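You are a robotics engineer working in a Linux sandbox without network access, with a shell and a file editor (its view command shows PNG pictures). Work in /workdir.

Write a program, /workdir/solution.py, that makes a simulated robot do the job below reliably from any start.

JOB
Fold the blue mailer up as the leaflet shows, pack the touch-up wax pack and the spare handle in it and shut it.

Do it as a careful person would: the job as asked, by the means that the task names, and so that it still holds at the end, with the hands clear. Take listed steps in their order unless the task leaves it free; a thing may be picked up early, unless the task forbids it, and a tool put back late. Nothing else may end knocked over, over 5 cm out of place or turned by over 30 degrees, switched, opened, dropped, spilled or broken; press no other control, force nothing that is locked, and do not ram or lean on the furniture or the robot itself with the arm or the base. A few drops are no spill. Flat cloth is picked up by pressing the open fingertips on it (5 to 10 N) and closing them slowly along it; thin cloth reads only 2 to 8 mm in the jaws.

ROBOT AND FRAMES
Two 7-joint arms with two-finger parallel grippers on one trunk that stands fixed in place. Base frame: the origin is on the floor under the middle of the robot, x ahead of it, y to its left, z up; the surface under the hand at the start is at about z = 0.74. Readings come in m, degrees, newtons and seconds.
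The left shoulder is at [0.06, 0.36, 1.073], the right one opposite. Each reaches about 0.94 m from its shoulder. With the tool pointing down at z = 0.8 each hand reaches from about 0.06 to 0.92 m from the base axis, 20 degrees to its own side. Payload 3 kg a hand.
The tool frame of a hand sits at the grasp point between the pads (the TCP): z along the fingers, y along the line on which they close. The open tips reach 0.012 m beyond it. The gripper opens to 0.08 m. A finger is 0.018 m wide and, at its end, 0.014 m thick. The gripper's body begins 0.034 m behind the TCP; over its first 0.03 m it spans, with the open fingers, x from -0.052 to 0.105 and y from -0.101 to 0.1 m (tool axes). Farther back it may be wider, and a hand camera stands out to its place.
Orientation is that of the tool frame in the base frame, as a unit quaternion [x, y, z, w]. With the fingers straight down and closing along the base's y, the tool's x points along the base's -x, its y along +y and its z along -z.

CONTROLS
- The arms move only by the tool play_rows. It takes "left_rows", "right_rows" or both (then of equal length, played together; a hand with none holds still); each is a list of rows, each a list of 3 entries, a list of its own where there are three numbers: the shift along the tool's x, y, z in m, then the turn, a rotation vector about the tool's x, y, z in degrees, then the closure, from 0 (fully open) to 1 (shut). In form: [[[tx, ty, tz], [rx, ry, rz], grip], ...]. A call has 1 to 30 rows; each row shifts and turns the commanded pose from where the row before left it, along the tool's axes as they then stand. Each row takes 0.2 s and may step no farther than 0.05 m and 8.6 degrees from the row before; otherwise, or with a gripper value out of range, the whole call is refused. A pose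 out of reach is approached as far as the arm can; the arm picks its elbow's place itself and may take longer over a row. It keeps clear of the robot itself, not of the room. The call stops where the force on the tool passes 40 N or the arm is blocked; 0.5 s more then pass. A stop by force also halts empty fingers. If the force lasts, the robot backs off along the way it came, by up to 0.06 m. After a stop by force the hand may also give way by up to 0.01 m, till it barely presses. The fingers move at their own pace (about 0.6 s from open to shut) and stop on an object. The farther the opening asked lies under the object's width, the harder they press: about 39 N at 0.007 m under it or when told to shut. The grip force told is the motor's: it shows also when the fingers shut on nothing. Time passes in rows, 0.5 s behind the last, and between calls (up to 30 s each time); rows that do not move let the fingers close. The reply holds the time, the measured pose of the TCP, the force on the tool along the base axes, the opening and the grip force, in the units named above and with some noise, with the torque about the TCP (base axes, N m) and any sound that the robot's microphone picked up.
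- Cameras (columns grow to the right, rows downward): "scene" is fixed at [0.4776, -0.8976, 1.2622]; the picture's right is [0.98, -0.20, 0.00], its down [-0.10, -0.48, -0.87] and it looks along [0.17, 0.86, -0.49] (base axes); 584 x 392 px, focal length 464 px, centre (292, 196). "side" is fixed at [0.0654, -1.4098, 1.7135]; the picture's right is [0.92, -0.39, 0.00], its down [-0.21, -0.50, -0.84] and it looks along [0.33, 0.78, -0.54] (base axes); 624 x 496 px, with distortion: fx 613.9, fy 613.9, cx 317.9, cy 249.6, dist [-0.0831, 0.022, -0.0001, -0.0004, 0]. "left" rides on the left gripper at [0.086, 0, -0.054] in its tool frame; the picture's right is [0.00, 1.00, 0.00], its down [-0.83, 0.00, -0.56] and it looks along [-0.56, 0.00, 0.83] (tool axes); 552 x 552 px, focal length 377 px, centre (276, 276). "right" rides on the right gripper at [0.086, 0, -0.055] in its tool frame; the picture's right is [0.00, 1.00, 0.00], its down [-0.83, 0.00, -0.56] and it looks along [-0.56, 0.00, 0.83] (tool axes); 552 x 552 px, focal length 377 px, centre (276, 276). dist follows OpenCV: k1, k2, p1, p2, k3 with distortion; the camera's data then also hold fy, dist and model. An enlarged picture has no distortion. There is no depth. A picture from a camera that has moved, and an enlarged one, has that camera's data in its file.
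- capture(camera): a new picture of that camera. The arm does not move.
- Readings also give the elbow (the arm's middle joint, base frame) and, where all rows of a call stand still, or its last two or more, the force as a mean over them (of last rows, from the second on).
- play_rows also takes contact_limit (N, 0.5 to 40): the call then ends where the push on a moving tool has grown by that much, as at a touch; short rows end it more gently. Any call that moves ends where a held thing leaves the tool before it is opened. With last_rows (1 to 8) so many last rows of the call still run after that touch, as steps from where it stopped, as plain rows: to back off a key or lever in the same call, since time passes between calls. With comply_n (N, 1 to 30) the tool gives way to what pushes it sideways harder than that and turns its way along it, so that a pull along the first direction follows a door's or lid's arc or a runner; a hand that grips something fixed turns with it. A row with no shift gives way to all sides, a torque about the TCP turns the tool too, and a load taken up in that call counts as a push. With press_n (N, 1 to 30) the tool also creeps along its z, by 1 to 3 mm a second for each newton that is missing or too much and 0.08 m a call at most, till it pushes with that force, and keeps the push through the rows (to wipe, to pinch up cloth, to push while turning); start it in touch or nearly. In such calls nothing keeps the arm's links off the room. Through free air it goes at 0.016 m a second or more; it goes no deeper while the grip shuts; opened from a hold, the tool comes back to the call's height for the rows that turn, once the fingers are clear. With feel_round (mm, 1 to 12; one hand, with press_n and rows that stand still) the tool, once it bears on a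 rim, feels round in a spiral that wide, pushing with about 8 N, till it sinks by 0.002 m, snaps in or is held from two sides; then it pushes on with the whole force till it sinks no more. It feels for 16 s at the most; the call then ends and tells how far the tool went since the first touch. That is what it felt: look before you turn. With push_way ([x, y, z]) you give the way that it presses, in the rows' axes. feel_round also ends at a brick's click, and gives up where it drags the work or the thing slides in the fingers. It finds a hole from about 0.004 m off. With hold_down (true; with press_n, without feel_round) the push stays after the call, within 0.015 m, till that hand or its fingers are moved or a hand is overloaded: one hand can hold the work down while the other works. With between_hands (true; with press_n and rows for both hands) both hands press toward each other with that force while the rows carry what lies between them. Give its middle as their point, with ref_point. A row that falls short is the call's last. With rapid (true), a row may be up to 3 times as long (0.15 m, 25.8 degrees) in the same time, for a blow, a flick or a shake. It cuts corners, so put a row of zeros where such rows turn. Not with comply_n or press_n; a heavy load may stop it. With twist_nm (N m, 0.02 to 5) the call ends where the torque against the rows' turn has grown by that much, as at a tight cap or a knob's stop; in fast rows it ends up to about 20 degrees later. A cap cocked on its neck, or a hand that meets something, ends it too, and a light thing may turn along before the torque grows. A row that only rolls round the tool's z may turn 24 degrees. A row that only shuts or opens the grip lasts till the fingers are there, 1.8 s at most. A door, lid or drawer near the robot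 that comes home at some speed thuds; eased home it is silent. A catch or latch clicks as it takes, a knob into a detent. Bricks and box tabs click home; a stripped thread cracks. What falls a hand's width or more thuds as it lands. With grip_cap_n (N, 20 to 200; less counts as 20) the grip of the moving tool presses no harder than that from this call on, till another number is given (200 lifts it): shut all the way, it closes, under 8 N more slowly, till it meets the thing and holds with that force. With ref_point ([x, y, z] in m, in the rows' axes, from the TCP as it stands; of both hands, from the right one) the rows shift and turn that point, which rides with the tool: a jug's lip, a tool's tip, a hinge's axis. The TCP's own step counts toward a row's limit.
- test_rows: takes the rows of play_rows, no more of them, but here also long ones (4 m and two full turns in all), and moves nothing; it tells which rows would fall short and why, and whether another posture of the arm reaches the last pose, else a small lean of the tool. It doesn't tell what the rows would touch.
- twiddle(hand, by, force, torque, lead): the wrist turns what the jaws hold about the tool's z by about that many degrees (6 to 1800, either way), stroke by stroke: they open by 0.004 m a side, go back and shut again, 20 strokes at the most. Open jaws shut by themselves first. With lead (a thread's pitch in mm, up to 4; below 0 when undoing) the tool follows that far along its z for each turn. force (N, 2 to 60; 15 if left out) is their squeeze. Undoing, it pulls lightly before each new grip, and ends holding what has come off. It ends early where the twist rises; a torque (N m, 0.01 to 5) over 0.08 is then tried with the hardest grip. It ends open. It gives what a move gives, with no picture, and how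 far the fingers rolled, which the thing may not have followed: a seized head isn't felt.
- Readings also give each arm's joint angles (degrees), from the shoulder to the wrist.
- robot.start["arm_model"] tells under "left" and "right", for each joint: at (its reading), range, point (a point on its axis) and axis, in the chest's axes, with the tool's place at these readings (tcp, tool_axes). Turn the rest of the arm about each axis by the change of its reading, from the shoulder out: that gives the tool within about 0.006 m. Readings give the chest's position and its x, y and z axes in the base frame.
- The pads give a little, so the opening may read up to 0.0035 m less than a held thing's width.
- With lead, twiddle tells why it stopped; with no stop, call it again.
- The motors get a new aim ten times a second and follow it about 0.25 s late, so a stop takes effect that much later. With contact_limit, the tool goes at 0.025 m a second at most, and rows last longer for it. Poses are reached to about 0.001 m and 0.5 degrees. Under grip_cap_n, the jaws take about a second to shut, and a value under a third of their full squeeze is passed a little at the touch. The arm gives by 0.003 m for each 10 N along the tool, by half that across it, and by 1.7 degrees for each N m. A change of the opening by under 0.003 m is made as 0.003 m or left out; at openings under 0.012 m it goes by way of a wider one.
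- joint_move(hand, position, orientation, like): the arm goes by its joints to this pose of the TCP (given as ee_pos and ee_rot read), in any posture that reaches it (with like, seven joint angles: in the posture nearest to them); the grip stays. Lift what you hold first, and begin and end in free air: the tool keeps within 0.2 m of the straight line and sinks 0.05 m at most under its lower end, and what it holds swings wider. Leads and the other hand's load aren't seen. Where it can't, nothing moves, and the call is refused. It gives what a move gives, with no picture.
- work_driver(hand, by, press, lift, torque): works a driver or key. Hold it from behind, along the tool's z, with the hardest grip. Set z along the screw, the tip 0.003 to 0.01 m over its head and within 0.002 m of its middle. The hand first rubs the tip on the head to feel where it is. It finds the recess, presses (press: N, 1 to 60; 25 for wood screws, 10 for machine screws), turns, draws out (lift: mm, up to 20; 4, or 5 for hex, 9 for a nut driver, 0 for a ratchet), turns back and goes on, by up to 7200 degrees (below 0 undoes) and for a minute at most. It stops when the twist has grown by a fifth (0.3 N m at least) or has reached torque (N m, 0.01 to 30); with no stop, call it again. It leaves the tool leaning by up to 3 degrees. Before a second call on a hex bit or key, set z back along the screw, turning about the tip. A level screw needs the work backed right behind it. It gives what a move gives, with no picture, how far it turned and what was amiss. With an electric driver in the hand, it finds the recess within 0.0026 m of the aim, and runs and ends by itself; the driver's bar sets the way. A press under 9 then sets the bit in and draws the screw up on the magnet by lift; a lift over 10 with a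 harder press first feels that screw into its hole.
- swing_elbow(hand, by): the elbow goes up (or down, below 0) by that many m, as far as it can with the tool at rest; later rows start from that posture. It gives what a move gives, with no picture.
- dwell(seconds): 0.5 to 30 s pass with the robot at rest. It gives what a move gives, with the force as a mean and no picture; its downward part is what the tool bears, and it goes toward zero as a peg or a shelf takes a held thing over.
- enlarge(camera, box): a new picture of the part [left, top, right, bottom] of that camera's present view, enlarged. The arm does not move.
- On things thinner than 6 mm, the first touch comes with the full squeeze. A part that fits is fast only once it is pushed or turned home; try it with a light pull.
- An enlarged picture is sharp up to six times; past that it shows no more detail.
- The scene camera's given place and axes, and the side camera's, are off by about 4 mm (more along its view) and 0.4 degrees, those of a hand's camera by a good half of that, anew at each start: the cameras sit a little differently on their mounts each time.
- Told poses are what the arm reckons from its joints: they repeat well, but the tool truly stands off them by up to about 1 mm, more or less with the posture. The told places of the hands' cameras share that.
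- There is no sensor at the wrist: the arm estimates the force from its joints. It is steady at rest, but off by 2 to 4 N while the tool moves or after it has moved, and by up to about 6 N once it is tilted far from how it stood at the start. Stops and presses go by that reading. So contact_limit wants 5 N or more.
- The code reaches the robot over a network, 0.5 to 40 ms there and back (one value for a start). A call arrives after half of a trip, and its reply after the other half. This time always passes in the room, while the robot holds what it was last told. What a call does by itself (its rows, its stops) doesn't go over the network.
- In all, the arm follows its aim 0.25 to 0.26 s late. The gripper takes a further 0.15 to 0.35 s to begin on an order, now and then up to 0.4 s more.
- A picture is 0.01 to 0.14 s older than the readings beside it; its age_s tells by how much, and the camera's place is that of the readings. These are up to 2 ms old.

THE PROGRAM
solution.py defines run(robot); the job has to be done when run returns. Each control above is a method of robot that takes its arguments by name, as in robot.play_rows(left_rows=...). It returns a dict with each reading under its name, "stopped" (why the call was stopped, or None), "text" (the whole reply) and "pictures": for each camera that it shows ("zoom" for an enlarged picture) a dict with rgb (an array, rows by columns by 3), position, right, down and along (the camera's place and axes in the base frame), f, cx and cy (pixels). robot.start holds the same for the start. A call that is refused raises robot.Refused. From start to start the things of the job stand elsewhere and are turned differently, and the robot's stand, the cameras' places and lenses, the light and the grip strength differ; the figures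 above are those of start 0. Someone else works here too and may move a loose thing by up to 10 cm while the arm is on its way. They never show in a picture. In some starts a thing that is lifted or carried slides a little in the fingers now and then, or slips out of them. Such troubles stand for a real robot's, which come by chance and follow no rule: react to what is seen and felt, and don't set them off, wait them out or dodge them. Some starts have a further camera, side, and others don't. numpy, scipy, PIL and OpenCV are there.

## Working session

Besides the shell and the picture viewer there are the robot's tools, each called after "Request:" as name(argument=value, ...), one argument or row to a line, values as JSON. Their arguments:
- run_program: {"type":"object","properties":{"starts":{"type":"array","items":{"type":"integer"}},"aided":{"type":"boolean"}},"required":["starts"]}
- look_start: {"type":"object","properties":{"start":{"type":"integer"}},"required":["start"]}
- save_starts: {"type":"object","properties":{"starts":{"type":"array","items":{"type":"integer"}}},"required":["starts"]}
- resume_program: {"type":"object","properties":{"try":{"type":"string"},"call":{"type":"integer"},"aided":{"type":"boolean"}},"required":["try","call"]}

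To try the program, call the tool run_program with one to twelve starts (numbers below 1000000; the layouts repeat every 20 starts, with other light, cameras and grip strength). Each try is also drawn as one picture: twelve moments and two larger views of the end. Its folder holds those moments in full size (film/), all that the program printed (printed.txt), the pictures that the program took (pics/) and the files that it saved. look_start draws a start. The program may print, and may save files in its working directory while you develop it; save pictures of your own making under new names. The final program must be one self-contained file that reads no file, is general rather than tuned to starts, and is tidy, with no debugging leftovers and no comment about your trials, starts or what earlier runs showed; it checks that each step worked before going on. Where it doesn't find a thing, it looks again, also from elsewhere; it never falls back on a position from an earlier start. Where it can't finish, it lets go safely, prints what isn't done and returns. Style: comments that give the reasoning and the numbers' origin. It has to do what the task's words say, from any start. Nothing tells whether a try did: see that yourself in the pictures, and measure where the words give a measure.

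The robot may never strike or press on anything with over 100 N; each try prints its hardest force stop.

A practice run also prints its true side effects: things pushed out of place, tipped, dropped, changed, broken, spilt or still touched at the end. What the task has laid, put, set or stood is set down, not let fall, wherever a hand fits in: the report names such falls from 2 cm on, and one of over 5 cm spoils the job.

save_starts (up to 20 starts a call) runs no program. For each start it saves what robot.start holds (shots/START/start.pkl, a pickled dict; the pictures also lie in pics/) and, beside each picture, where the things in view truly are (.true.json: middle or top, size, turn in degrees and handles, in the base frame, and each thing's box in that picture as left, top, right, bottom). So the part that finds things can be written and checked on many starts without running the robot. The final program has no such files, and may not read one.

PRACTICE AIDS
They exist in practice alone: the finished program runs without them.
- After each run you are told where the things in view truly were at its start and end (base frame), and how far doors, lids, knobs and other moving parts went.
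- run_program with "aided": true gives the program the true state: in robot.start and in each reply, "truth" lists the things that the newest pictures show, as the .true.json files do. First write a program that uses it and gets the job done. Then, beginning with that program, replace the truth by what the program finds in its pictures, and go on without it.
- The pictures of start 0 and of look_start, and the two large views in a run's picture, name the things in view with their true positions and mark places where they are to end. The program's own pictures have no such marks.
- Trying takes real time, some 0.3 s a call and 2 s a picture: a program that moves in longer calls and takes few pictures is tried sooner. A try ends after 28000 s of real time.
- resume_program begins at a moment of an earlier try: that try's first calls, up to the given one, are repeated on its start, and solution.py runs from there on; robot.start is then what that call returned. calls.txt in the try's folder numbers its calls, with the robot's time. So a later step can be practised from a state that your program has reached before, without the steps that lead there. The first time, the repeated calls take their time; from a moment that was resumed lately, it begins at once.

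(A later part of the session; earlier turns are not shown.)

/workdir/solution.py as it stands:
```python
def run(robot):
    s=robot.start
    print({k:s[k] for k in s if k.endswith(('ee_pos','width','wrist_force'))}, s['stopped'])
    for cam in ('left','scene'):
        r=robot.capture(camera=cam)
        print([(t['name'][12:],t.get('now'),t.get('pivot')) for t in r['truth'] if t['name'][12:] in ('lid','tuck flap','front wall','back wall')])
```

```bash
cd /workdir && sed -n 420,830p src/7_job.py; cat src/8_run.py
```

```text
                continue
            # Pads that lie square to the wall cling to it when they open, so the hand leans: away from its shoulder,
            # which keeps the wrist bent, unless the reach asks for the other way.
            self.clamp(-35 * self.near, -10 if name == 'square' or goal.c[0] > 715 else 10, upright=False)
            idle = OTHER[self.holder]
            self.travel(idle, lookout(idle, vec(goal.c[0], SIDE[idle] * 100, TABLE), 105, 42, 420))
            count = int(np.ceil(max(abs(wrap(goal.yaw - M.yaw)) / 5, np.linalg.norm(goal.c - M.c) / 15)))
            way = [Mailer(M.toward(goal, k / count), self.mailer.angles) for k in range(1, count + 1)]
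            self.arms.play({self.holder: [clamp_pose(mailer, *self.clamped, g=0) for mailer in way]})
            self.mailer = way[-1]
            self.release()
        raise Trouble('the mailer does not get to its place')

    def press_on(self, h, at, R, g, force):
        """Hold the flat card down with the open fingertips; the other hand then measures it as it is held."""
        M = self.mailer.frame

        def pose_at(z):
            return M.pose((*at, 3 + 9 * np.sqrt(max(0, 1 - R[2, 2] ** 2)) + z), R, g)

        self.travel(h, pose_at(25 + 100 * sin(self.mailer.angles['base'])))
        self.confirm(h)
        self.arms.press(h, pose_at, force)
        return self.confirm(h)

    # ----------------------------------------------------------------------------------------------- leaflet, picture 2

    def get_under(self, h, sy, x, outside, under):
        """Beyond the table's edge, dip the fingertips 9 below the top and slide them under the overhanging card."""
        M = self.mailer.frame

        def pose(y, z):
            return M.pose((x, y, z), hand(-90 * sy, 38, 90 * sy), 0, (9, 0, 12))

        if max(pose(y, 0).p[0] for y in (outside, under)) > self.edge - 22:
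            raise Trouble('the card does not overhang enough')
        self.travel(h, pose(outside, 25))
        self.arms.feel(h, pose(outside, -9), pose(under, -9))

    def fold_front(self):
        arms, s = self.arms, self.near
        h = HAND_AT[-s]
        self.bring('edge')
        # Pressed behind its middle, the base would tip up about its back crease. 27 off centre, one fingertip is
        # over the table's edge no more and the other not yet on the slots.
        M = self.press_on(OTHER[h], (-s * 27, -12), hand(-90, 40, 90), 80, 16)
        self.get_under(h, -1, s * 78, -135, -108)

        def pose(a):
            return ramp(M, -1, s * np.interp(a, (25, 70), (78, 25)), a, np.interp(a, (0, 60), (53, 48)),
                        np.interp(a, (0, 25, 110), (38, 50, 58)))

        self.expect({'front': 76})
        arms.move(h, *map(pose, [*steps(-8, 70, 3), *steps(76, 136, 6)]))
        arms.wait(3)
        arms.move(h, *map(pose, steps(130, 58, 8)))
        arms.move(h, arms.raised(h, 120))
        self.release()
        self.check('front', 60)

    def lift_back(self):
        """Start the back wall's crease from the tuck flap's corner, the only part of that end that overhangs.
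        It stays some 20 degrees up, enough to get under it again away from the edge."""
        arms, s = self.arms, self.near
        h = HAND_AT[s]
        self.bring('edge')
        M = self.press_on(OTHER[h], (-s * 27, -12), hand(-90, 8, -90), 80, 17)
        self.get_under(h, 1, s * 58, 295, 266)

        def pose(a, radius=None):
            return ramp(M, 1, s * 58, a, radius or np.interp(a, (0, 60), (210, 190)),
                        np.interp(a, (0, 8, 90), (38, 45, 60)))

        self.mailer = self.mailer.bent({'lid': 4})
        self.expect({'back': 19})
        arms.move(h, *map(pose, [*steps(0, 10, 2), *steps(12, 64, 4), *steps(56, 16, 8)]), pose(16, 250))
        arms.move(h, arms.raised(h, 200))
        self.check('back', 12)
        self.release()

    def fold_back(self):
        """The lid swings right over the base here, so the holder presses on the near side strip instead."""
        arms, s = self.arms, self.near
        h = HAND_AT[s]
        self.bring('inland')
        M = self.press_on(OTHER[h], (s * 193, 0), hand(outward(s)), 70, 27)
        start = min(16, self.mailer.angles['back'] - 8)

        def long(a, radius=None):
            return ramp(M, 1, s * 35, a, radius or np.interp(a, (20, 60), (203, 190)), np.interp(a, (8, 90), (45, 60)))

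        def short(a):
            return ramp(M, 1, s * 12, a, np.interp(a, (100, 150), (54, 51)), np.interp(a, (95, 150), (62, 38)))

        self.travel(h, long(start, 250))
        self.expect({'back': 86})
        arms.move(h, long(start), step=20)
        arms.move(h, *map(long, steps(start, 88, 4)))
        arms.move(h, short(88), step=20)
        arms.move(h, *map(short, steps(94, 130, 6)))
        # From here on the ears meet the side strips and the blank creeps forward: 160 asked makes about 148.
        arms.move(h, *map(short, (140, 148, 154, 160)), step=1.5)
        arms.wait(4)
        arms.move(h, *map(short, steps(154, 99, 5)), ramp(M, 1, s * 12, 80, 50, 70),
                  M.pose((s * 12, 110, 55), hand(-90, 70, 90)), M.pose((s * 12, 190, 150), hand(-90, 50, 90)))
        self.mailer = self.mailer.bent({('back ear', 1): -10, ('back ear', -1): -10})
        self.check('back', 80)
        self.release()

    # ----------------------------------------------------------------------------------------------- leaflet, picture 3

    def fold_front_ear(self, s):
        arms, h = self.arms, HAND_AT[s]
        M, R = self.hold_wall(-s * 62, 25), hand(-90, 6, outward(s))

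        def pose(a, z=41):
            return front_ear_pose(M, s, 88, a, z)

        # In from the side: straight above the ear the hand would come too near the holder's wrist.
        self.travel(h, M.pose((s * 190, -60, 170), R, 0))
        arms.approach(h, pose(-20, 85))
        arms.feel(h, pose(-20))
        self.expect({('front ear', s): 85})
        arms.move(h, *map(pose, steps(-10, 156, 10)))
        arms.wait(3)
        arms.move(h, *map(pose, steps(140, 60, 20)), pose(60, 95), M.pose((s * 190, -50, 170), R))
        self.check(('front ear', s), 68)

    def fold_back_ear(self, s):
        arms, h = self.arms, HAND_AT[s]
        M, out = self.hold_wall(-s * 62, 25), outward(s)
        R = hand(out + 180, 62, out)

        def pose(a):
            return back_ear_pose(M, s, self.mailer.angles['back'], a)

        self.travel(h, M.pose((s * 190, 30, 90), R, 78))
        self.expect({('back ear', s): 85})
        arms.move(h, M.pose((s * 190, 45, 55), R), pose(-42), step=15)
        arms.move(h, *map(pose, [*steps(-35, 70, 7), *steps(75, 115, 5), *steps(120, 156, 9)]))
        arms.wait(3)
        arms.move(h, *[pose(a)._replace(g=0) for a in (140, 125, 110)], M.pose((s * 170, 25, 60), R),
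                  M.pose((s * 230, 0, 160), hand(out + 180, 30, out)))
        self.check(('back ear', s), 68)

    # ------------------------------------------------------------------------------------------------- pictures 4 and 5

    def raise_side(self, s):
        """The holder lifts the box by 22 mm, the other hand gets under the side strip and creases the outer wall."""
        arms, h = self.arms, HAND_AT[s]
        M, out = self.hold_wall(-s * 62, 25), outward(s)
        held = arms.aim[self.holder]

        def pose(x, z):
            return M.pose((s * x, -20, z), hand(out + 180, 38, out), 0, (-9, 0, 12))

        self.travel(h, pose(255, 25))
        arms.feel(h, pose(255, 2))
        arms.move(self.holder, held._replace(p=held.p + vec(0, 0, 22)), step=8)
        arms.move(h, pose(210, 2), step=8)
        arms.move(self.holder, held, step=8)
        self.expect({('outer', s): 36})
        arms.move(h, *[side_ramp(M, s, a, np.interp(a, (10, 60), (50, 44)), np.interp(a, (5, 60), (38, 58)))
                       for a in steps(8, 76, 4)])
        arms.wait(2)
        arms.move(h, *[side_ramp(M, s, a, 44, 55) for a in steps(70, 30, 8)], side_ramp(M, s, 26, 85, 50))
        self.check(('outer', s), 22)
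        arms.clicks = 0

    def nudge_back(self, s):
        """Under 84 degrees the back wall lifts its ear's corner into the way of the side wall's top.
        A push on the wing, by the open hand's rear finger, leaves it at the upper end of its play."""
        arms, h, M = self.arms, HAND_AT[s], self.mailer.frame

        def pose(x, y):
            return M.pose((s * x, y, 122), hand(outward(s) + 180, 60, outward(s)), 78)

        self.travel(h, pose(230, 20))
        arms.move(h, pose(160, 56), pose(120, 56))
        arms.move(h, pose(120, 4), step=10)
        arms.move(h, pose(120, 45), step=5)
        arms.move(h, pose(170, 45), pose(230, 0))

    def roll_over(self, s):
        """Take the side strip, from wherever it stands, to where both its walls are between the jaws, 13 apart."""
        arms, h, M = self.arms, HAND_AT[s], self.mailer.frame
        total = sum(self.mailer.angles.get((name, s), 0) for name in ('outer', 'top', 'inner'))
        if total < 110:
            total = min(total, 80) - 8
            self.travel(h, side_roll(M, s, total, 0, 85))
        else:
            total = min(total - 15, 235)
            astride = side_roll(M, s, total, 70)
            self.travel(h, astride._replace(p=astride.p + vec(0, 0, 70)))
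            arms.feel(h, astride)
        self.mailer = self.mailer.bent({('top', s): 56})
        self.expect({('outer', s): 82, ('inner', s): 65})           # what it springs back to if it is let go
        way = (*range(0, 89, 4), *range(90, 180, 6), *range(180, 247, 3))
        arms.move(h, *[side_roll(M, s, a) for a in way if a >= total])
        arms.move(h, *[pinch_pose(M, s, *pose) for pose in
                       ((28, -12, 31.5), (24, -12, 31.3), (20, -12, 31), (16, -11, 30.5), (13, -5, 28))], step=1)
        arms.move(h, pinch_pose(M, s, 13, 0, 24), step=1.5)

    def roll_side(self, s):
        """The tabs end up standing on the floor beside their slots. Only the shut jaws get them right over these, but
        then the walls are clamped too tightly to slide. So the palm presses on the wall's top while the jaws shut and
        open again."""
        arms, h = self.arms, HAND_AT[s]
        M = self.hold_wall(-s * 62, 25)
        if not arms.clicks:
            if not self.latched:
                self.nudge_back(s)
            self.roll_over(s)
            # The palm is 46 above the fingertips and meets the top, which is 66 high till the tabs are in, at z = 20.
            arms.move(h, pinch_pose(M, s, 13, 0, 17), step=1.5)
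            for _ in range(3):
                if not arms.clicks:
                    arms.grip(h, 0)
                    arms.bear(h, 24)
                    arms.wait(2)
                    arms.grip(h, 14)
                    arms.move(h, arms.aim[h]._replace(p=arms.aim[h].p + vec(0, 0, 1)))
            if arms.clicks:
                arms.bear(h, 18)    # the top still slopes by 10 degrees; this lays it flat
            arms.move(h, pinch_pose(M, s, 14, 0, 26), step=4)
            arms.grip(h, 40)
            arms.move(h, arms.raised(h, 150))
        if not arms.clicks:
            raise Trouble('the tabs did not click')
        self.latched.add(s)
        self.mailer, self.unsure = self.mailer.bent({('outer', s): 89.5, ('top', s): 88, ('inner', s): 91, 'back': 88,
                                                     ('front ear', s): 89, ('back ear', s): 89}), ()
        self.look()

    # ----------------------------------------------------------------------------------------------- leaflet, picture 6

    def fold_wing(self, s, x, lean):
        """x and lean are the holder's."""
        arms, h = self.arms, HAND_AT[s]
        M, out = self.hold_wall(x, lean), outward(s)
        R = hand(out + 180, 68, out)

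        def pose(a):
            return wing_pose(M, s, self.mailer.angles['back'], self.mailer.angles['lid'], a)

        self.travel(h, M.pose((s * 190, 95, 100), R, 0))
        self.expect({('wing', s): 92})
        arms.move(h, pose(-25), step=15)
        arms.move(h, *map(pose, steps(-15, 145, 8)))
        arms.move(h, *map(pose, (152, 158, 164)), step=2)
        arms.wait(3)
        arms.move(h, *map(pose, steps(155, 75, 10)), M.pose((s * 170, 10, 110), R),
                  M.pose((s * 230, 0, 170), hand(out + 180, 30, out)))
        self.check(('wing', s), 84)

    def fold_tuck(self):
        """Keep the tuck flap upright while the lid swings back: that creases the flap, and the lid stays some
        60 degrees open, which a hand needs to get down to the box."""
        arms, h = self.arms, 'right'
        M = self.hold_wall(-22, 12)
        start = self.mailer.angles['lid']

        def pose(lid, height=42, g=None):
            return tuck_pose(M, 1, self.mailer.angles['back'], lid, height, g)

        self.travel(h, pose(start, 90, 50))
        arms.feel(h, pose(start))
        if not arms.nip(h, 3):
            raise Trouble('the jaws missed the tuck flap')
        self.expect({'lid': -61, 'tuck': 60})
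        arms.move(h, *map(pose, steps(start, -108, 4)))
        arms.wait(3)
        arms.move(h, *map(pose, steps(-104, -60, 4)))
        arms.grip(h, 40)
        arms.move(h, pose(-60, 110))
        self.release()
        self.look()
        if self.mailer.angles['lid'] > -45 or self.mailer.angles['tuck'] < 40:
            raise Trouble('the lid has sprung back')

    # ---------------------------------------------------------------------------------------------------------- packing

    def packed(self, item, h):
        M = self.mailer.frame
        return in_box(item, *self.views_from({h: lookout(h, M.out((0, 0, 10)), 90, 18, 340)}), M)

    def tip_back(self):
        """Lift the box's front till what is in it slides to the back, out of the tuck flap's way."""
        self.hold_wall(-22, 12)
        way = [clamp_pose(self.mailer.bent({'base': a}), *self.clamped) for a in steps(0, 44, 4)]
        self.arms.move(self.holder, *way)
        self.arms.wait(1)
        self.arms.move(self.holder, *way[::-1])
        self.release()

    def pack(self, item):
        """Lay an item lengthwise in the box. The hand's body, 46 above the fingertips, comes to rest between the front
        wall and the lid, and gets lowest when it leans 8 degrees to the front."""
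        arms = self.arms
        self.look()
        if self.places[item] is None and self.packed(item, 'left'):
            return self.tip_back()  # it left the jaws over the box, and may lie anywhere in it
        if not self.handy(item, box_grasp):
            self.park(item)
        h = self.pick(item, box_grasp)
        M, s, lie = self.mailer.frame, -SIDE[h], self.taken[0]
        low = hang(lie) + 25

        def pose(x, z, y=lie.way[0][0]):
            return M.pose((x, y, z), hand(outward(s), 8, -90))

        # The item stays low till the box has been measured again and only the wall is left to cross.
        # At 120 the hand clears the wing.
        self.carry_item(h, arms.raised(h, low + 5), pose(s * 290, low), step=20)
        self.holder = h
        M = self.look()
        self.holder = None
        self.carry_item(h, pose(s * 260, low), pose(s * 190, 120), pose(0, 120), pose(0, 85), step=20)
        arms.settle(h)
        self.put_down(h, *[pose(0, z, y) for y, z in lie.way])
        if not self.packed(item, h):
            raise Trouble('it is not to be seen in the box')

    # ----------------------------------------------------------------------------------------------- leaflet, picture 7

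    def hold_side(self, s):
        h, M = HAND_AT[s], self.mailer.frame
        self.travel(h, wall_top_pose(M, s, 90))
        self.confirm(h)
        self.arms.press(h, lambda z: wall_top_pose(M, s, 64 + z), 17)
        return self.look()

    def shut(self):
        arms, h, s = self.arms, 'right', 1
        self.look('tuck')
        M = self.hold_side(-s)
        start = self.mailer.angles['lid']
        if start < 0:
            self.travel(h, M.pose((s * 140, *on_lid(start - 16, 10, 15)), hand(outward(s) + 180, 62, outward(s)), 0))
            self.expect({'lid': 17})
            arms.move(h, lid_push_pose(M, s, start - 8, 10), step=15)
            arms.move(h, *[lid_push_pose(M, s, a) for a in steps(start - 2, 66, 6)])
            arms.wait(2)
            arms.move(h, *[lid_push_pose(M, s, a) for a in steps(60, -4, 8)],
                      M.pose((s * 170, 90, 190), hand(outward(s) + 180, 62, outward(s))))
            M = self.look()
            start = self.mailer.angles['lid']

        def open_hand(a):
            rear = on_lid(a, np.interp(a, (0, 30), (18, 22)), 2)
            return astride_pose(M, s, rear, np.interp(a, (-30, 20), (0, -20)), 80)

        def pressing(a):
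            return astride_pose(M, s, on_lid(a, np.interp(a, (72, 90), (35, 28))), np.interp(a, (72, 84), (16, 0)), 46)

        self.travel(h, open_hand(min(start - 8, 40)))
        self.mailer = self.mailer.bent({'tuck': 89, ('wing', 1): 92, ('wing', -1): 92})
        self.expect({'lid': 90})
        arms.move(h, *map(open_hand, steps(min(start - 8, 40), 45, 5)))
        arms.move(h, vee_pose(M, s, 45, 50, 26, 40), step=4)
        # At 115 degrees the flap's end is 95 from the lid's crease and passes inside the front wall, 106 from it.
        arms.move(h, *[vee_pose(M, s, 45, t, 26, np.interp(t, (50, 115), (40, 36))) for t in steps(55, 115, 5)])
        arms.move(h, *[vee_pose(M, s, a, np.interp(a, (62, 72), (115, 108)), np.interp(a, (45, 72), (26, 35)),
                                np.interp(a, (45, 72), (36, 22))) for a in steps(48, 72, 3)])
        arms.move(h, *map(pressing, steps(74, 93, 2)))
        arms.wait(2)
        arms.move(h, arms.raised(h, 110), step=4)
        self.release()
        # Only the tuck flap, inside the front wall, holds the lid down against its crease. A gap shows best from
        # behind, where the lid's front edge stands out against the table.
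        middle = self.look().out((0, 0, 50))
        self.mailer = self.track(self.views_from({h: lookout(h, middle, 62, 52, 340) for h in SIDE}), ['lid'], False)
        if self.mailer.angles['lid'] < 86:
            raise Trouble(f"it stands at {self.mailer.angles['lid']:.0f} degrees only")

    def plan(self):
        """The steps in their order, as (what, step, arguments...)."""
        yield 'finding the blank', self.survey
        for item in (WAX, HANDLE):
            yield f'setting the {item} aside', self.park, item
        yield 'folding the front wall', self.fold_front
        yield 'starting the back wall', self.lift_back
        yield 'folding the back wall', self.fold_back
        yield 'turning the box to the robot', self.bring, 'square'
        for s in (-1, 1):
            yield f'folding the {HAND_AT[s]} front ear', self.fold_front_ear, s
            yield f'folding the {HAND_AT[s]} back ear', self.fold_back_ear, s
        for s in (1, -1):           # side by side: an outer wall stays up only once its own tabs are in
            yield f'raising the {HAND_AT[s]} side wall', self.raise_side, s
            yield f'rolling the {HAND_AT[s]} side wall in', self.roll_side, s
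        yield 'folding the left wing', self.fold_wing, -1, 62, 25
        yield 'folding the right wing', self.fold_wing, 1, -22, 12
        yield 'folding the tuck flap', self.fold_tuck
        for item in (WAX, HANDLE):
            yield f'packing the {item}', self.pack, item
        yield 'shutting the lid', self.shut


def run(robot):
    job = Job(robot)
    plan = list(job.plan())
    for done, step in enumerate(plan):
        try:
            job.attempt(*step)
        except (Trouble, robot.Refused):
            print('Not done: ' + ', '.join(what for what, *_ in plan[done:]))
            return
    print('The mailer is folded, packed and shut.')
```

```bash
cd /workdir && cat build.py dev/tail.py ed.py; ls x; ls -d *start* runs* tries* 2>/dev/null | tail -5
```

```text
#!/usr/bin/env python3
"""build.py [final] [until=N] [from=RUN:STEP] [hook=STEP:code]"""
import sys,glob,pickle,zlib,base64,py_compile
src=''.join(open(f).read() for f in sorted(glob.glob('/workdir/src/[1-8]_*.py')))
if 'final' not in sys.argv:
    opt={}
    for a in sys.argv[1:]:
        k,v=a.split('=',1)
        if k=='until': opt['until']=int(v)
        if k=='watch': opt['watch']=[int(x) for x in v.split(',')]
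        if k=='cam': opt['cam']=v
        if k=='hook': s,c=v.split(':',1); opt.setdefault('hooks',{})[int(s)]=open(c).read() if c.endswith('.py') else c
        if k=='from':
            r,s=v.split(':'); a=r.split('_'); d=glob.glob('/workdir/runs/%03d_%s'%(int(a[0]),'start'+a[1] if len(a)>1 else '*'))[0]
            n,st=pickle.load(open(d+'/states.pkl','rb'))[int(s)]
            opt.update(step=int(s),call=n,state=base64.b64encode(zlib.compress(pickle.dumps(st))).decode())
            print('resume',d.split('/')[-1],'call',n)
    src+='\n_OPT = %r\n'%opt+open('/workdir/dev/tail.py').read()
open('/workdir/solution.py','w').write(src); py_compile.compile('/workdir/solution.py',doraise=True)

# ======================================================================== development only
import pickle, time, base64, zlib, traceback, builtins
np.set_printoptions(precision=1, suppress=True, linewidth=220)
_log = open('log.txt', 'w')
def log(*a):
    _log.write(' '.join(str(x) for x in a) + '\n'); _log.flush()
def print(*a):
    builtins.print(str(a[0])[:70]); log('PRINT', str(a[0])[:100])
def _short(n):
    if isinstance(n, str): return {'base': 'tip', 'front': 'F', 'back': 'B', 'lid': 'L', 'tuck': 'T'}[n]
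    return {'front ear': 'fe', 'back ear': 'be', 'wing': 'w', 'outer': 'o', 'top': 't', 'inner': 'i'}[n[0]] + '+-'[n[1] < 0]
def _true_name(n):
    if isinstance(n, str): return {'base': '', 'front': 'front wall', 'back': 'back wall', 'lid': 'lid', 'tuck': 'tuck flap'}[n]
    return ('right ' if n[1] > 0 else 'left ') + {'wing': 'lid wing', 'outer': 'outer wall', 'top': 'wall top', 'inner': 'inner wall'}.get(n[0], n[0])
class _Proxy:
    def __init__(s, robot):
        s._r, s.start, s.Refused, s.n, s.T, s.fresh, s.t = robot, robot.start, robot.Refused, _OPT.get('call', 0), {}, set(), 0
        s.shots, s.peak, s.trace = [], 0, []
        s._note(robot.start)
    def _note(s, r):
        s.t = r.get('t', s.t)
        if 'truth' in r: s.fresh = set()
        for t in r.get('truth', []):
            n = t['name'].replace('blue mailer ', ''); s.T[n] = dict(t, t=s.t); s.fresh.add(n)
        for h in SIDE:
            if h + '_wrist_force' in r: s.peak = max(s.peak, np.linalg.norm(r[h + '_wrist_force']))
    def __getattr__(s, name):
        def call(**kw):
            try: r = getattr(s._r, name)(**kw)
            except s.Refused as e:
                s.n += 1; log('  REFUSED', name, str(e)[:200]); raise
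            s.n += 1; s._note(r)
            s.trace.append((s.n, name, s.t, {'A': {n: s.T[n]['now'] for n in s.fresh if 'now' in s.T[n]}, **{k: v for k, v in r.items() if k.startswith(('left_', 'right_'))}}))
            if r.get('stopped'): log('  STOP #%d' % s.n, r['stopped'][:90], np.array(r['left_wrist_force']), np.array(r['right_wrist_force']))
            for l in r['text'].split('\n'):
                if l.startswith('heard') or 'out of reach' in l: log('  #%d' % s.n, l[:170], *([np.round(r[h + k], 3).tolist() for h in SIDE for k in ('_ee_pos', '_joint angles')] if 'reach' in l else ()))
            if name in ('play_rows', 'joint_move') and _count[0] - 1 in _OPT.get('watch', ()):
                s.n += 1; s._r.capture(camera=_OPT.get('cam', 'scene'))
            return r
        return call
def _true_frame(P):
    m = P.T.get('blue mailer')
    if not m: return None
    A = [(0, 0)]; B = [m['centre'][:2]]
    for n, q in (('front wall', (0, -54)), ('back wall', (0, 54)), ('right outer wall', (93.2, 0)), ('left outer wall', (-93.2, 0))):
        if n in P.T and abs(P.T[n]['t'] - m['t']) < 0.5: A.append(q); B.append(P.T[n]['pivot'][:2])
    A = np.array(A, float); B = np.array(B) * 1000; a = A - A.mean(0); b = B - B.mean(0); yaw = m['yaw']
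    if len(A) > 2: yaw += np.clip(wrap(np.degrees(np.arctan2((a[:, 0] * b[:, 1] - a[:, 1] * b[:, 0]).sum(), (a * b).sum())) - yaw), -0.5, 0.5)
    return Frame(*(B - A @ rz(yaw)[:2, :2].T).mean(0), yaw)
Frame.__repr__ = lambda f: '(%.1f %.1f %.1f)' % (f.c[0], f.c[1], f.yaw)
def _describe(job, m):
    P = job.robot; T = _true_frame(P); s = repr(m.frame)
    if T: s += ' err[%.1f %.1f %.1f%s]' % (*((m.frame.c - T.c) @ T.R)[:2], wrap(m.frame.yaw - T.yaw), '' if P.t - P.T['blue mailer']['t'] < 2 else '?')
    for n, a in m.angles.items():
        if n == 'base' and not a: continue
        t = P.T.get(_true_name(n)); s += ' %s%.0f' % (_short(n), a)
        if t and P.t - t['t'] < 2 and abs(t['now'] - a) > 2.5: s += '(%.0f)' % t['now']
    return s
def _state(job):
    d = {k: v for k, v in vars(job).items() if k not in ('robot', 'arms')}
    def plain(v):
        if isinstance(v, Frame): return ('Frame', v.c[0], v.c[1], v.yaw)
        if isinstance(v, Mailer): return ('Mailer', plain(v.frame), v.angles)
        if isinstance(v, Pose): return ('Pose', *v)
        if isinstance(v, Lie): return ('Lie', [l is v for l in LIES].index(True))
        if isinstance(v, Place): return ('Place', plain(v.lie), plain(v.frame))
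        if type(v) is tuple and v and isinstance(v[0], Lie): return [plain(x) for x in v]
        if isinstance(v, dict): return {k: plain(x) for k, x in v.items()}
        return v
    return plain({'job': d, 'arms': {k: v for k, v in vars(job.arms).items() if k not in ('robot', 'reading')}})
def _revive(v):
    if isinstance(v, tuple) and v and isinstance(v[0], str):
        if v[0] == 'Frame': return Frame(*v[1:])
        if v[0] == 'Mailer': return Mailer(_revive(v[1]), v[2])
        if v[0] == 'Pose': return Pose(*v[1:])
        if v[0] == 'Item': return LIES[0 if v[1] == WAX else 2]
        if v[0] == 'Lie': return LIES[v[1]]
        if v[0] == 'Place': return Place(_revive(v[1]), _revive(v[2]))
    if isinstance(v, list): return tuple(_revive(x) for x in v)
    if isinstance(v, dict): return {k: _revive(x) for k, x in v.items()}
    return v
def _wrap(cls, name):
    def deco(f):
        old = getattr(cls, name); setattr(cls, name, lambda *a, **k: f(old, *a, **k))
    return deco
@_wrap(Job, 'shoot')
def _(old, job, h):
    v = old(job, h); r = dict(job.arms.reading); r.pop('truth', None); r.pop('arm_model', None)
    r['pictures'] = {h: {k: x for k, x in r['pictures'][h].items() if k != 'rgb'}}
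    v.k = len(job.robot.shots)
    job.robot.shots.append(dict(h=h, wo=v.washed_out, call=job.robot.n, reading=r, error=job.errors[h].copy(), truth=dict(job.robot.T), t=job.robot.t,
                                prior=job.mailer and (job.mailer.frame.c[0], job.mailer.frame.c[1], job.mailer.frame.yaw, dict(job.mailer.angles))))
    return v
@_wrap(Job, 'track')
def _(old, job, views, *a, **k):
    t0 = time.process_time(); m = old(job, views, *a, **k)
    for v in views: job.robot.shots[v.k]['fit'] = (m.frame.c[0], m.frame.c[1], m.frame.yaw, dict(m.angles))
    log('  v%s %.2f %.0fs' % (','.join(str(v.k) for v in views), agreement(m, views), time.process_time() - t0), _describe(job, m)); return m
_fit_item = fit_item
def fit_item(item, guess, views, *a, **k):
    f, o = _fit_item(item, guess, views, *a, **k); t = _P.T.get({'handle': 'spare handle', 'wax pack': 'touch-up wax pack'}[item.item])
    log('  v%s' % ','.join(str(v.k) for v in views), item.item, [l is item for l in LIES].index(True), f, '%.2f' % o, t and (t['centre'], t['yaw']) or ''); return f, o
@_wrap(Job, 'survey')
def _(old, job):
    try: old(job)
    finally: log('  edge', job.edge, job.errors, job.mailer and _describe(job, job.mailer))
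class _Enough(BaseException): pass
_states = {}
@_wrap(Job, 'attempt')
def _(old, job, what, *a, **k):
    P = job.robot; i = _count[0]; _count[0] += 1
    if i < _OPT.get('step', 0): return
    if i == _OPT.get('step', 0) and 'state' in _OPT:
        st = _revive(pickle.loads(zlib.decompress(base64.b64decode(_OPT['state']))))
        vars(job).update(st['job']); vars(job.arms).update(st['arms'])
        job.places = {n: Place(LIES[0 if n == WAX else 2], p) if isinstance(p, Frame) else p for n, p in job.places.items()}
    _states[i] = (P.n, _state(job))
    log('== %d %s  #%d t=%.0f peak=%.0f' % (i, what, P.n, P.t, P.peak)); P.peak = 0
    if i >= _OPT.get('until', 99): raise _Enough
    if i in _OPT.get('hooks', {}): exec(_OPT['hooks'][i], {**globals(), 'job': job})
    return old(job, what, *a, **k)
_count = [0]
_run = run
def run(robot):
    global _P
    _P = _Proxy(robot)
    try: _run(_P)
    except _Enough: pass
    except Exception: log(traceback.format_exc())
    finally:
        log('END #%d t=%.0f peak=%.0f cpu=%.0f' % (_P.n, _P.t, _P.peak, time.process_time()))
        pickle.dump(_states, open('states.pkl', 'wb')); pickle.dump(_P.shots, open('shots.pkl', 'wb')); pickle.dump(_P.trace, open('trace.pkl', 'wb'))
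def sub(f,a,b,n=1):
    f='/workdir/src/'+[x for x in __import__('os').listdir('/workdir/src') if x.startswith(str(f)+'_')][0] if isinstance(f,int) else f
    s=open(f).read(); assert s.count(a)>=1,('missing',f,a); assert n==0 or s.count(a)==n,('count',f,a,s.count(a)); open(f,'w').write(s.replace(a,b))
def between(f,a,b,new):
    f='/workdir/src/'+[x for x in __import__('os').listdir('/workdir/src') if x.startswith(str(f)+'_')][0]
    s=open(f).read(); assert s.count(a)==1,('count',a,s.count(a)); i=s.index(a); j=s.index(b,i+len(a)) if b else len(s); open(f,'w').write(s[:i]+new+s[j:])
a.py
c1.py
c10.py
c11.py
c12.py
c13.py
c2.py
c3.py
c4.py
c5.py
c6.py
c7.py
c8.py
c9.py
cal.py
e1.py
e_draw.py
ed1.py
ed2.py
ed3.py
ed4.py
ed5.py
ed6.py
ed7.py
exphead.py
expo.py
expo2.py
expo3.py
h1.py
hk_drag.py
hk_dragblank.py
hk_far.py
hk_far2.py
hk_sync.py
hov.py
i1.py
lint.py
p1.py
p2.py
rim.py
surv.py
w1.py
w2.py
z.py
runs
start0
```

```bash
cd /workdir && cat off.py x/rim.py S L p.py f.py
```

```text
"""offline access to the src modules (development only)"""
import glob,json,pickle,time,os,sys
for f in sorted(glob.glob('/workdir/src/[1-8]_*.py')): exec(compile(open(f).read(),f,'exec'))
np.set_printoptions(precision=1,suppress=True,linewidth=200)
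def things(i):
    T={}
    for f in glob.glob('/workdir/shots/%d/pics/*.true.json'%i):
        t=json.load(open(f))
        for x in (t if isinstance(t,list) else t['things']): T[x['name']]=x
    return T
def draw(view,mailer=None,k=1):
    im=np.clip(view.rgb[:,:,::-1],0,255).astype(np.uint8).copy(); im[view.open==0]//=2
    if k!=1: im=cv2.resize(im,None,fx=k,fy=k,interpolation=cv2.INTER_CUBIC)
    if mailer:
        e=visible_edges(mailer,view); o=edge_offsets(view,e,4)
        for p,d,ol in zip(e.pixel,o,e.outline):
            cv2.circle(im,tuple(np.round(((p+.5)*k-.5)*8).astype(int).tolist()),9,((0,255,0) if ol else (255,255,0)) if abs(d)<1.5 else (0,0,255),-1,cv2.LINE_AA,3)
    return im
def tile(ims,cols,w=None,out='/workdir/view/a.png'):
    if w: ims=[cv2.resize(i,(w,w*i.shape[0]//i.shape[1]),interpolation=cv2.INTER_AREA) for i in ims]
    ims=list(ims)
    while len(ims)%cols: ims.append(ims[0]*0)
    cv2.imwrite(out,np.vstack([np.hstack(ims[i:i+cols]) for i in range(0,len(ims),cols)]))
def rundir(r=None):
    if r is None or r=='-': return sorted(glob.glob('/workdir/runs/*'))[-1]
    a=str(r).split('_'); return sorted(glob.glob('/workdir/runs/%03d_%s'%(int(a[0]),'start'+a[1] if len(a)>1 else '*')))[0]
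def shots(r=None):
    d=rundir(r); S=pickle.load(open(d+'/shots.pkl','rb'))
    fs=[f for f in sorted(glob.glob(d+'/pics/*.png'),key=lambda f:int(os.path.basename(f).split('_')[0])) if '/000_' not in f and f[-8:-4] in('left','ight')]
    for s,f in zip(S,fs[len(fs)-len(S):]): s['file']=f
    return S
def view(s,error=None):
    r=dict(s['reading']); h=s['h']; r['pictures']={h:dict(r['pictures'][h],rgb=cv2.imread(s['file'])[:,:,::-1].copy())}
    return View(h,r,s['error'] if error is None else error,s.get('wo',False if s['call']>12 else None))
def model(t): return t and Mailer(Frame(*t[:3]),t[3])
Frame.__repr__=lambda f:'(%.1f %.1f %.1f)'%(f.c[0],f.c[1],f.yaw)
def true_frame(T):
    m=T['blue mailer']; A=[(0,0)]; B=[m['centre'][:2]]
    for n,q in (('front wall',(0,-54)),('back wall',(0,54)),('right outer wall',(93.2,0)),('left outer wall',(-93.2,0))):
        if n in T and abs(T[n]['t']-m['t'])<0.5: A.append(q); B.append(T[n]['pivot'][:2])
    A=np.array(A,float); B=np.array(B)*1000; a=A-A.mean(0); b=B-B.mean(0); yaw=m['yaw']
    if len(A)>2: yaw+=np.clip(wrap(np.degrees(np.arctan2((a[:,0]*b[:,1]-a[:,1]*b[:,0]).sum(),(a*b).sum()))-yaw),-0.5,0.5)
    return Frame(*(B-A@rz(yaw)[:2,:2].T).mean(0),yaw)
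from off import *
for d in sorted(glob.glob('/workdir/runs/*/shots.pkl')):
    d=os.path.dirname(d)
    if int(os.path.basename(d)[:3])<61: continue
    S=shots(os.path.basename(d).replace('start',''))
    o=''
    for s in S:
        if not s['prior'] or s['prior'][3].get('lid',0)>-40 or 'file' not in s: continue
        M=model(s['prior']).frame; e=(1000*np.array(s['reading']['pictures'][s['h']]['position'])-M.c)@M.R
        if abs(abs(e[0])-105)>10 or abs(e[1])>15: continue
        v=view(s)
        o+=' | %s'%s['h'][0]
        for k in (1,-1):
            strip=block(k*steps(86,92,1),range(-46,47),(64,)).reshape(7,93,3)
            r,g,b=np.moveaxis(sample(v.rgb,v.project(M.out(strip))),2,0)
            q=r/g; o+=' %.2f/%.2f'%(np.median(q),np.sort(np.percentile(q,30,axis=0))[-4])
        if s['h']=='right':
            c=sample(v.rgb,v.project(M.out(block(range(-60,61),range(-20,41),(21,)).reshape(121,61,3))))
            q=(c[...,0]/c[...,1]); navy=(q>0.65)&(c[...,2]>1.4*c[...,0]); o+=' navy %s'%np.median(c[navy],0) if navy.sum()>50 else ''
    if o: print(os.path.basename(d),o)
#!/bin/bash
# S run: summary (troubles, stops) of all starts of a run
for d in /workdir/runs/$(printf %03d $1)_*; do echo "#### ${d##*/}"; awk '/^==/{h=$0;p=0} /PRINT|STOP|REFUSED|Traceback|Error|reach|thud|END/{ if($0 ~ /left the tool/ && $0 ~ /STOP/) next; if(!p){print h;p=1}; print }' $d/log.txt | cut -c1-${2:-150}; done
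#!/bin/bash
# L [run[_start]] [lines]: log of a run
if [ -z "$1" ] || [ "$1" = - ]; then d=$(ls -d /workdir/runs/* | tail -1); else r=${1%%_*}; s='*'; [[ $1 == *_* ]] && s=start${1##*_}; d=$(ls -d /workdir/runs/$(printf %03d $r)_$s | head -1); fi
echo $d; cut -c1-330 $d/log.txt | tail -${2:-90}
#!/usr/bin/env python3
"""p.py cols w RUN:k ... raw hand pictures by shot number"""
from off import *
ims=[]
for a in sys.argv[3:]:
    r,k=a.split(':'); fs=[f for f in sorted(glob.glob(rundir(r)+'/pics/*.png'),key=lambda f:int(os.path.basename(f).split('_')[0])) if '/000_' not in f and f[-8:-4] in('left','ight')]
    im=cv2.imread(fs[int(k)]); cv2.putText(im,a,(4,22),0,0.8,(0,255,255),2); ims.append(im)
tile(ims,int(sys.argv[1]),int(sys.argv[2]))
#!/usr/bin/env python3
"""f.py RUN cols width [first last] : film frames"""
from off import *
import tools
r=sys.argv[1]; fs=sorted(glob.glob(rundir(r)+'/film/*'))
if len(sys.argv)>4: fs=fs[int(sys.argv[4]):int(sys.argv[5])+1]
tools.sheet(fs,'/workdir/view/a.png',int(sys.argv[2]),w=int(sys.argv[3]))
```

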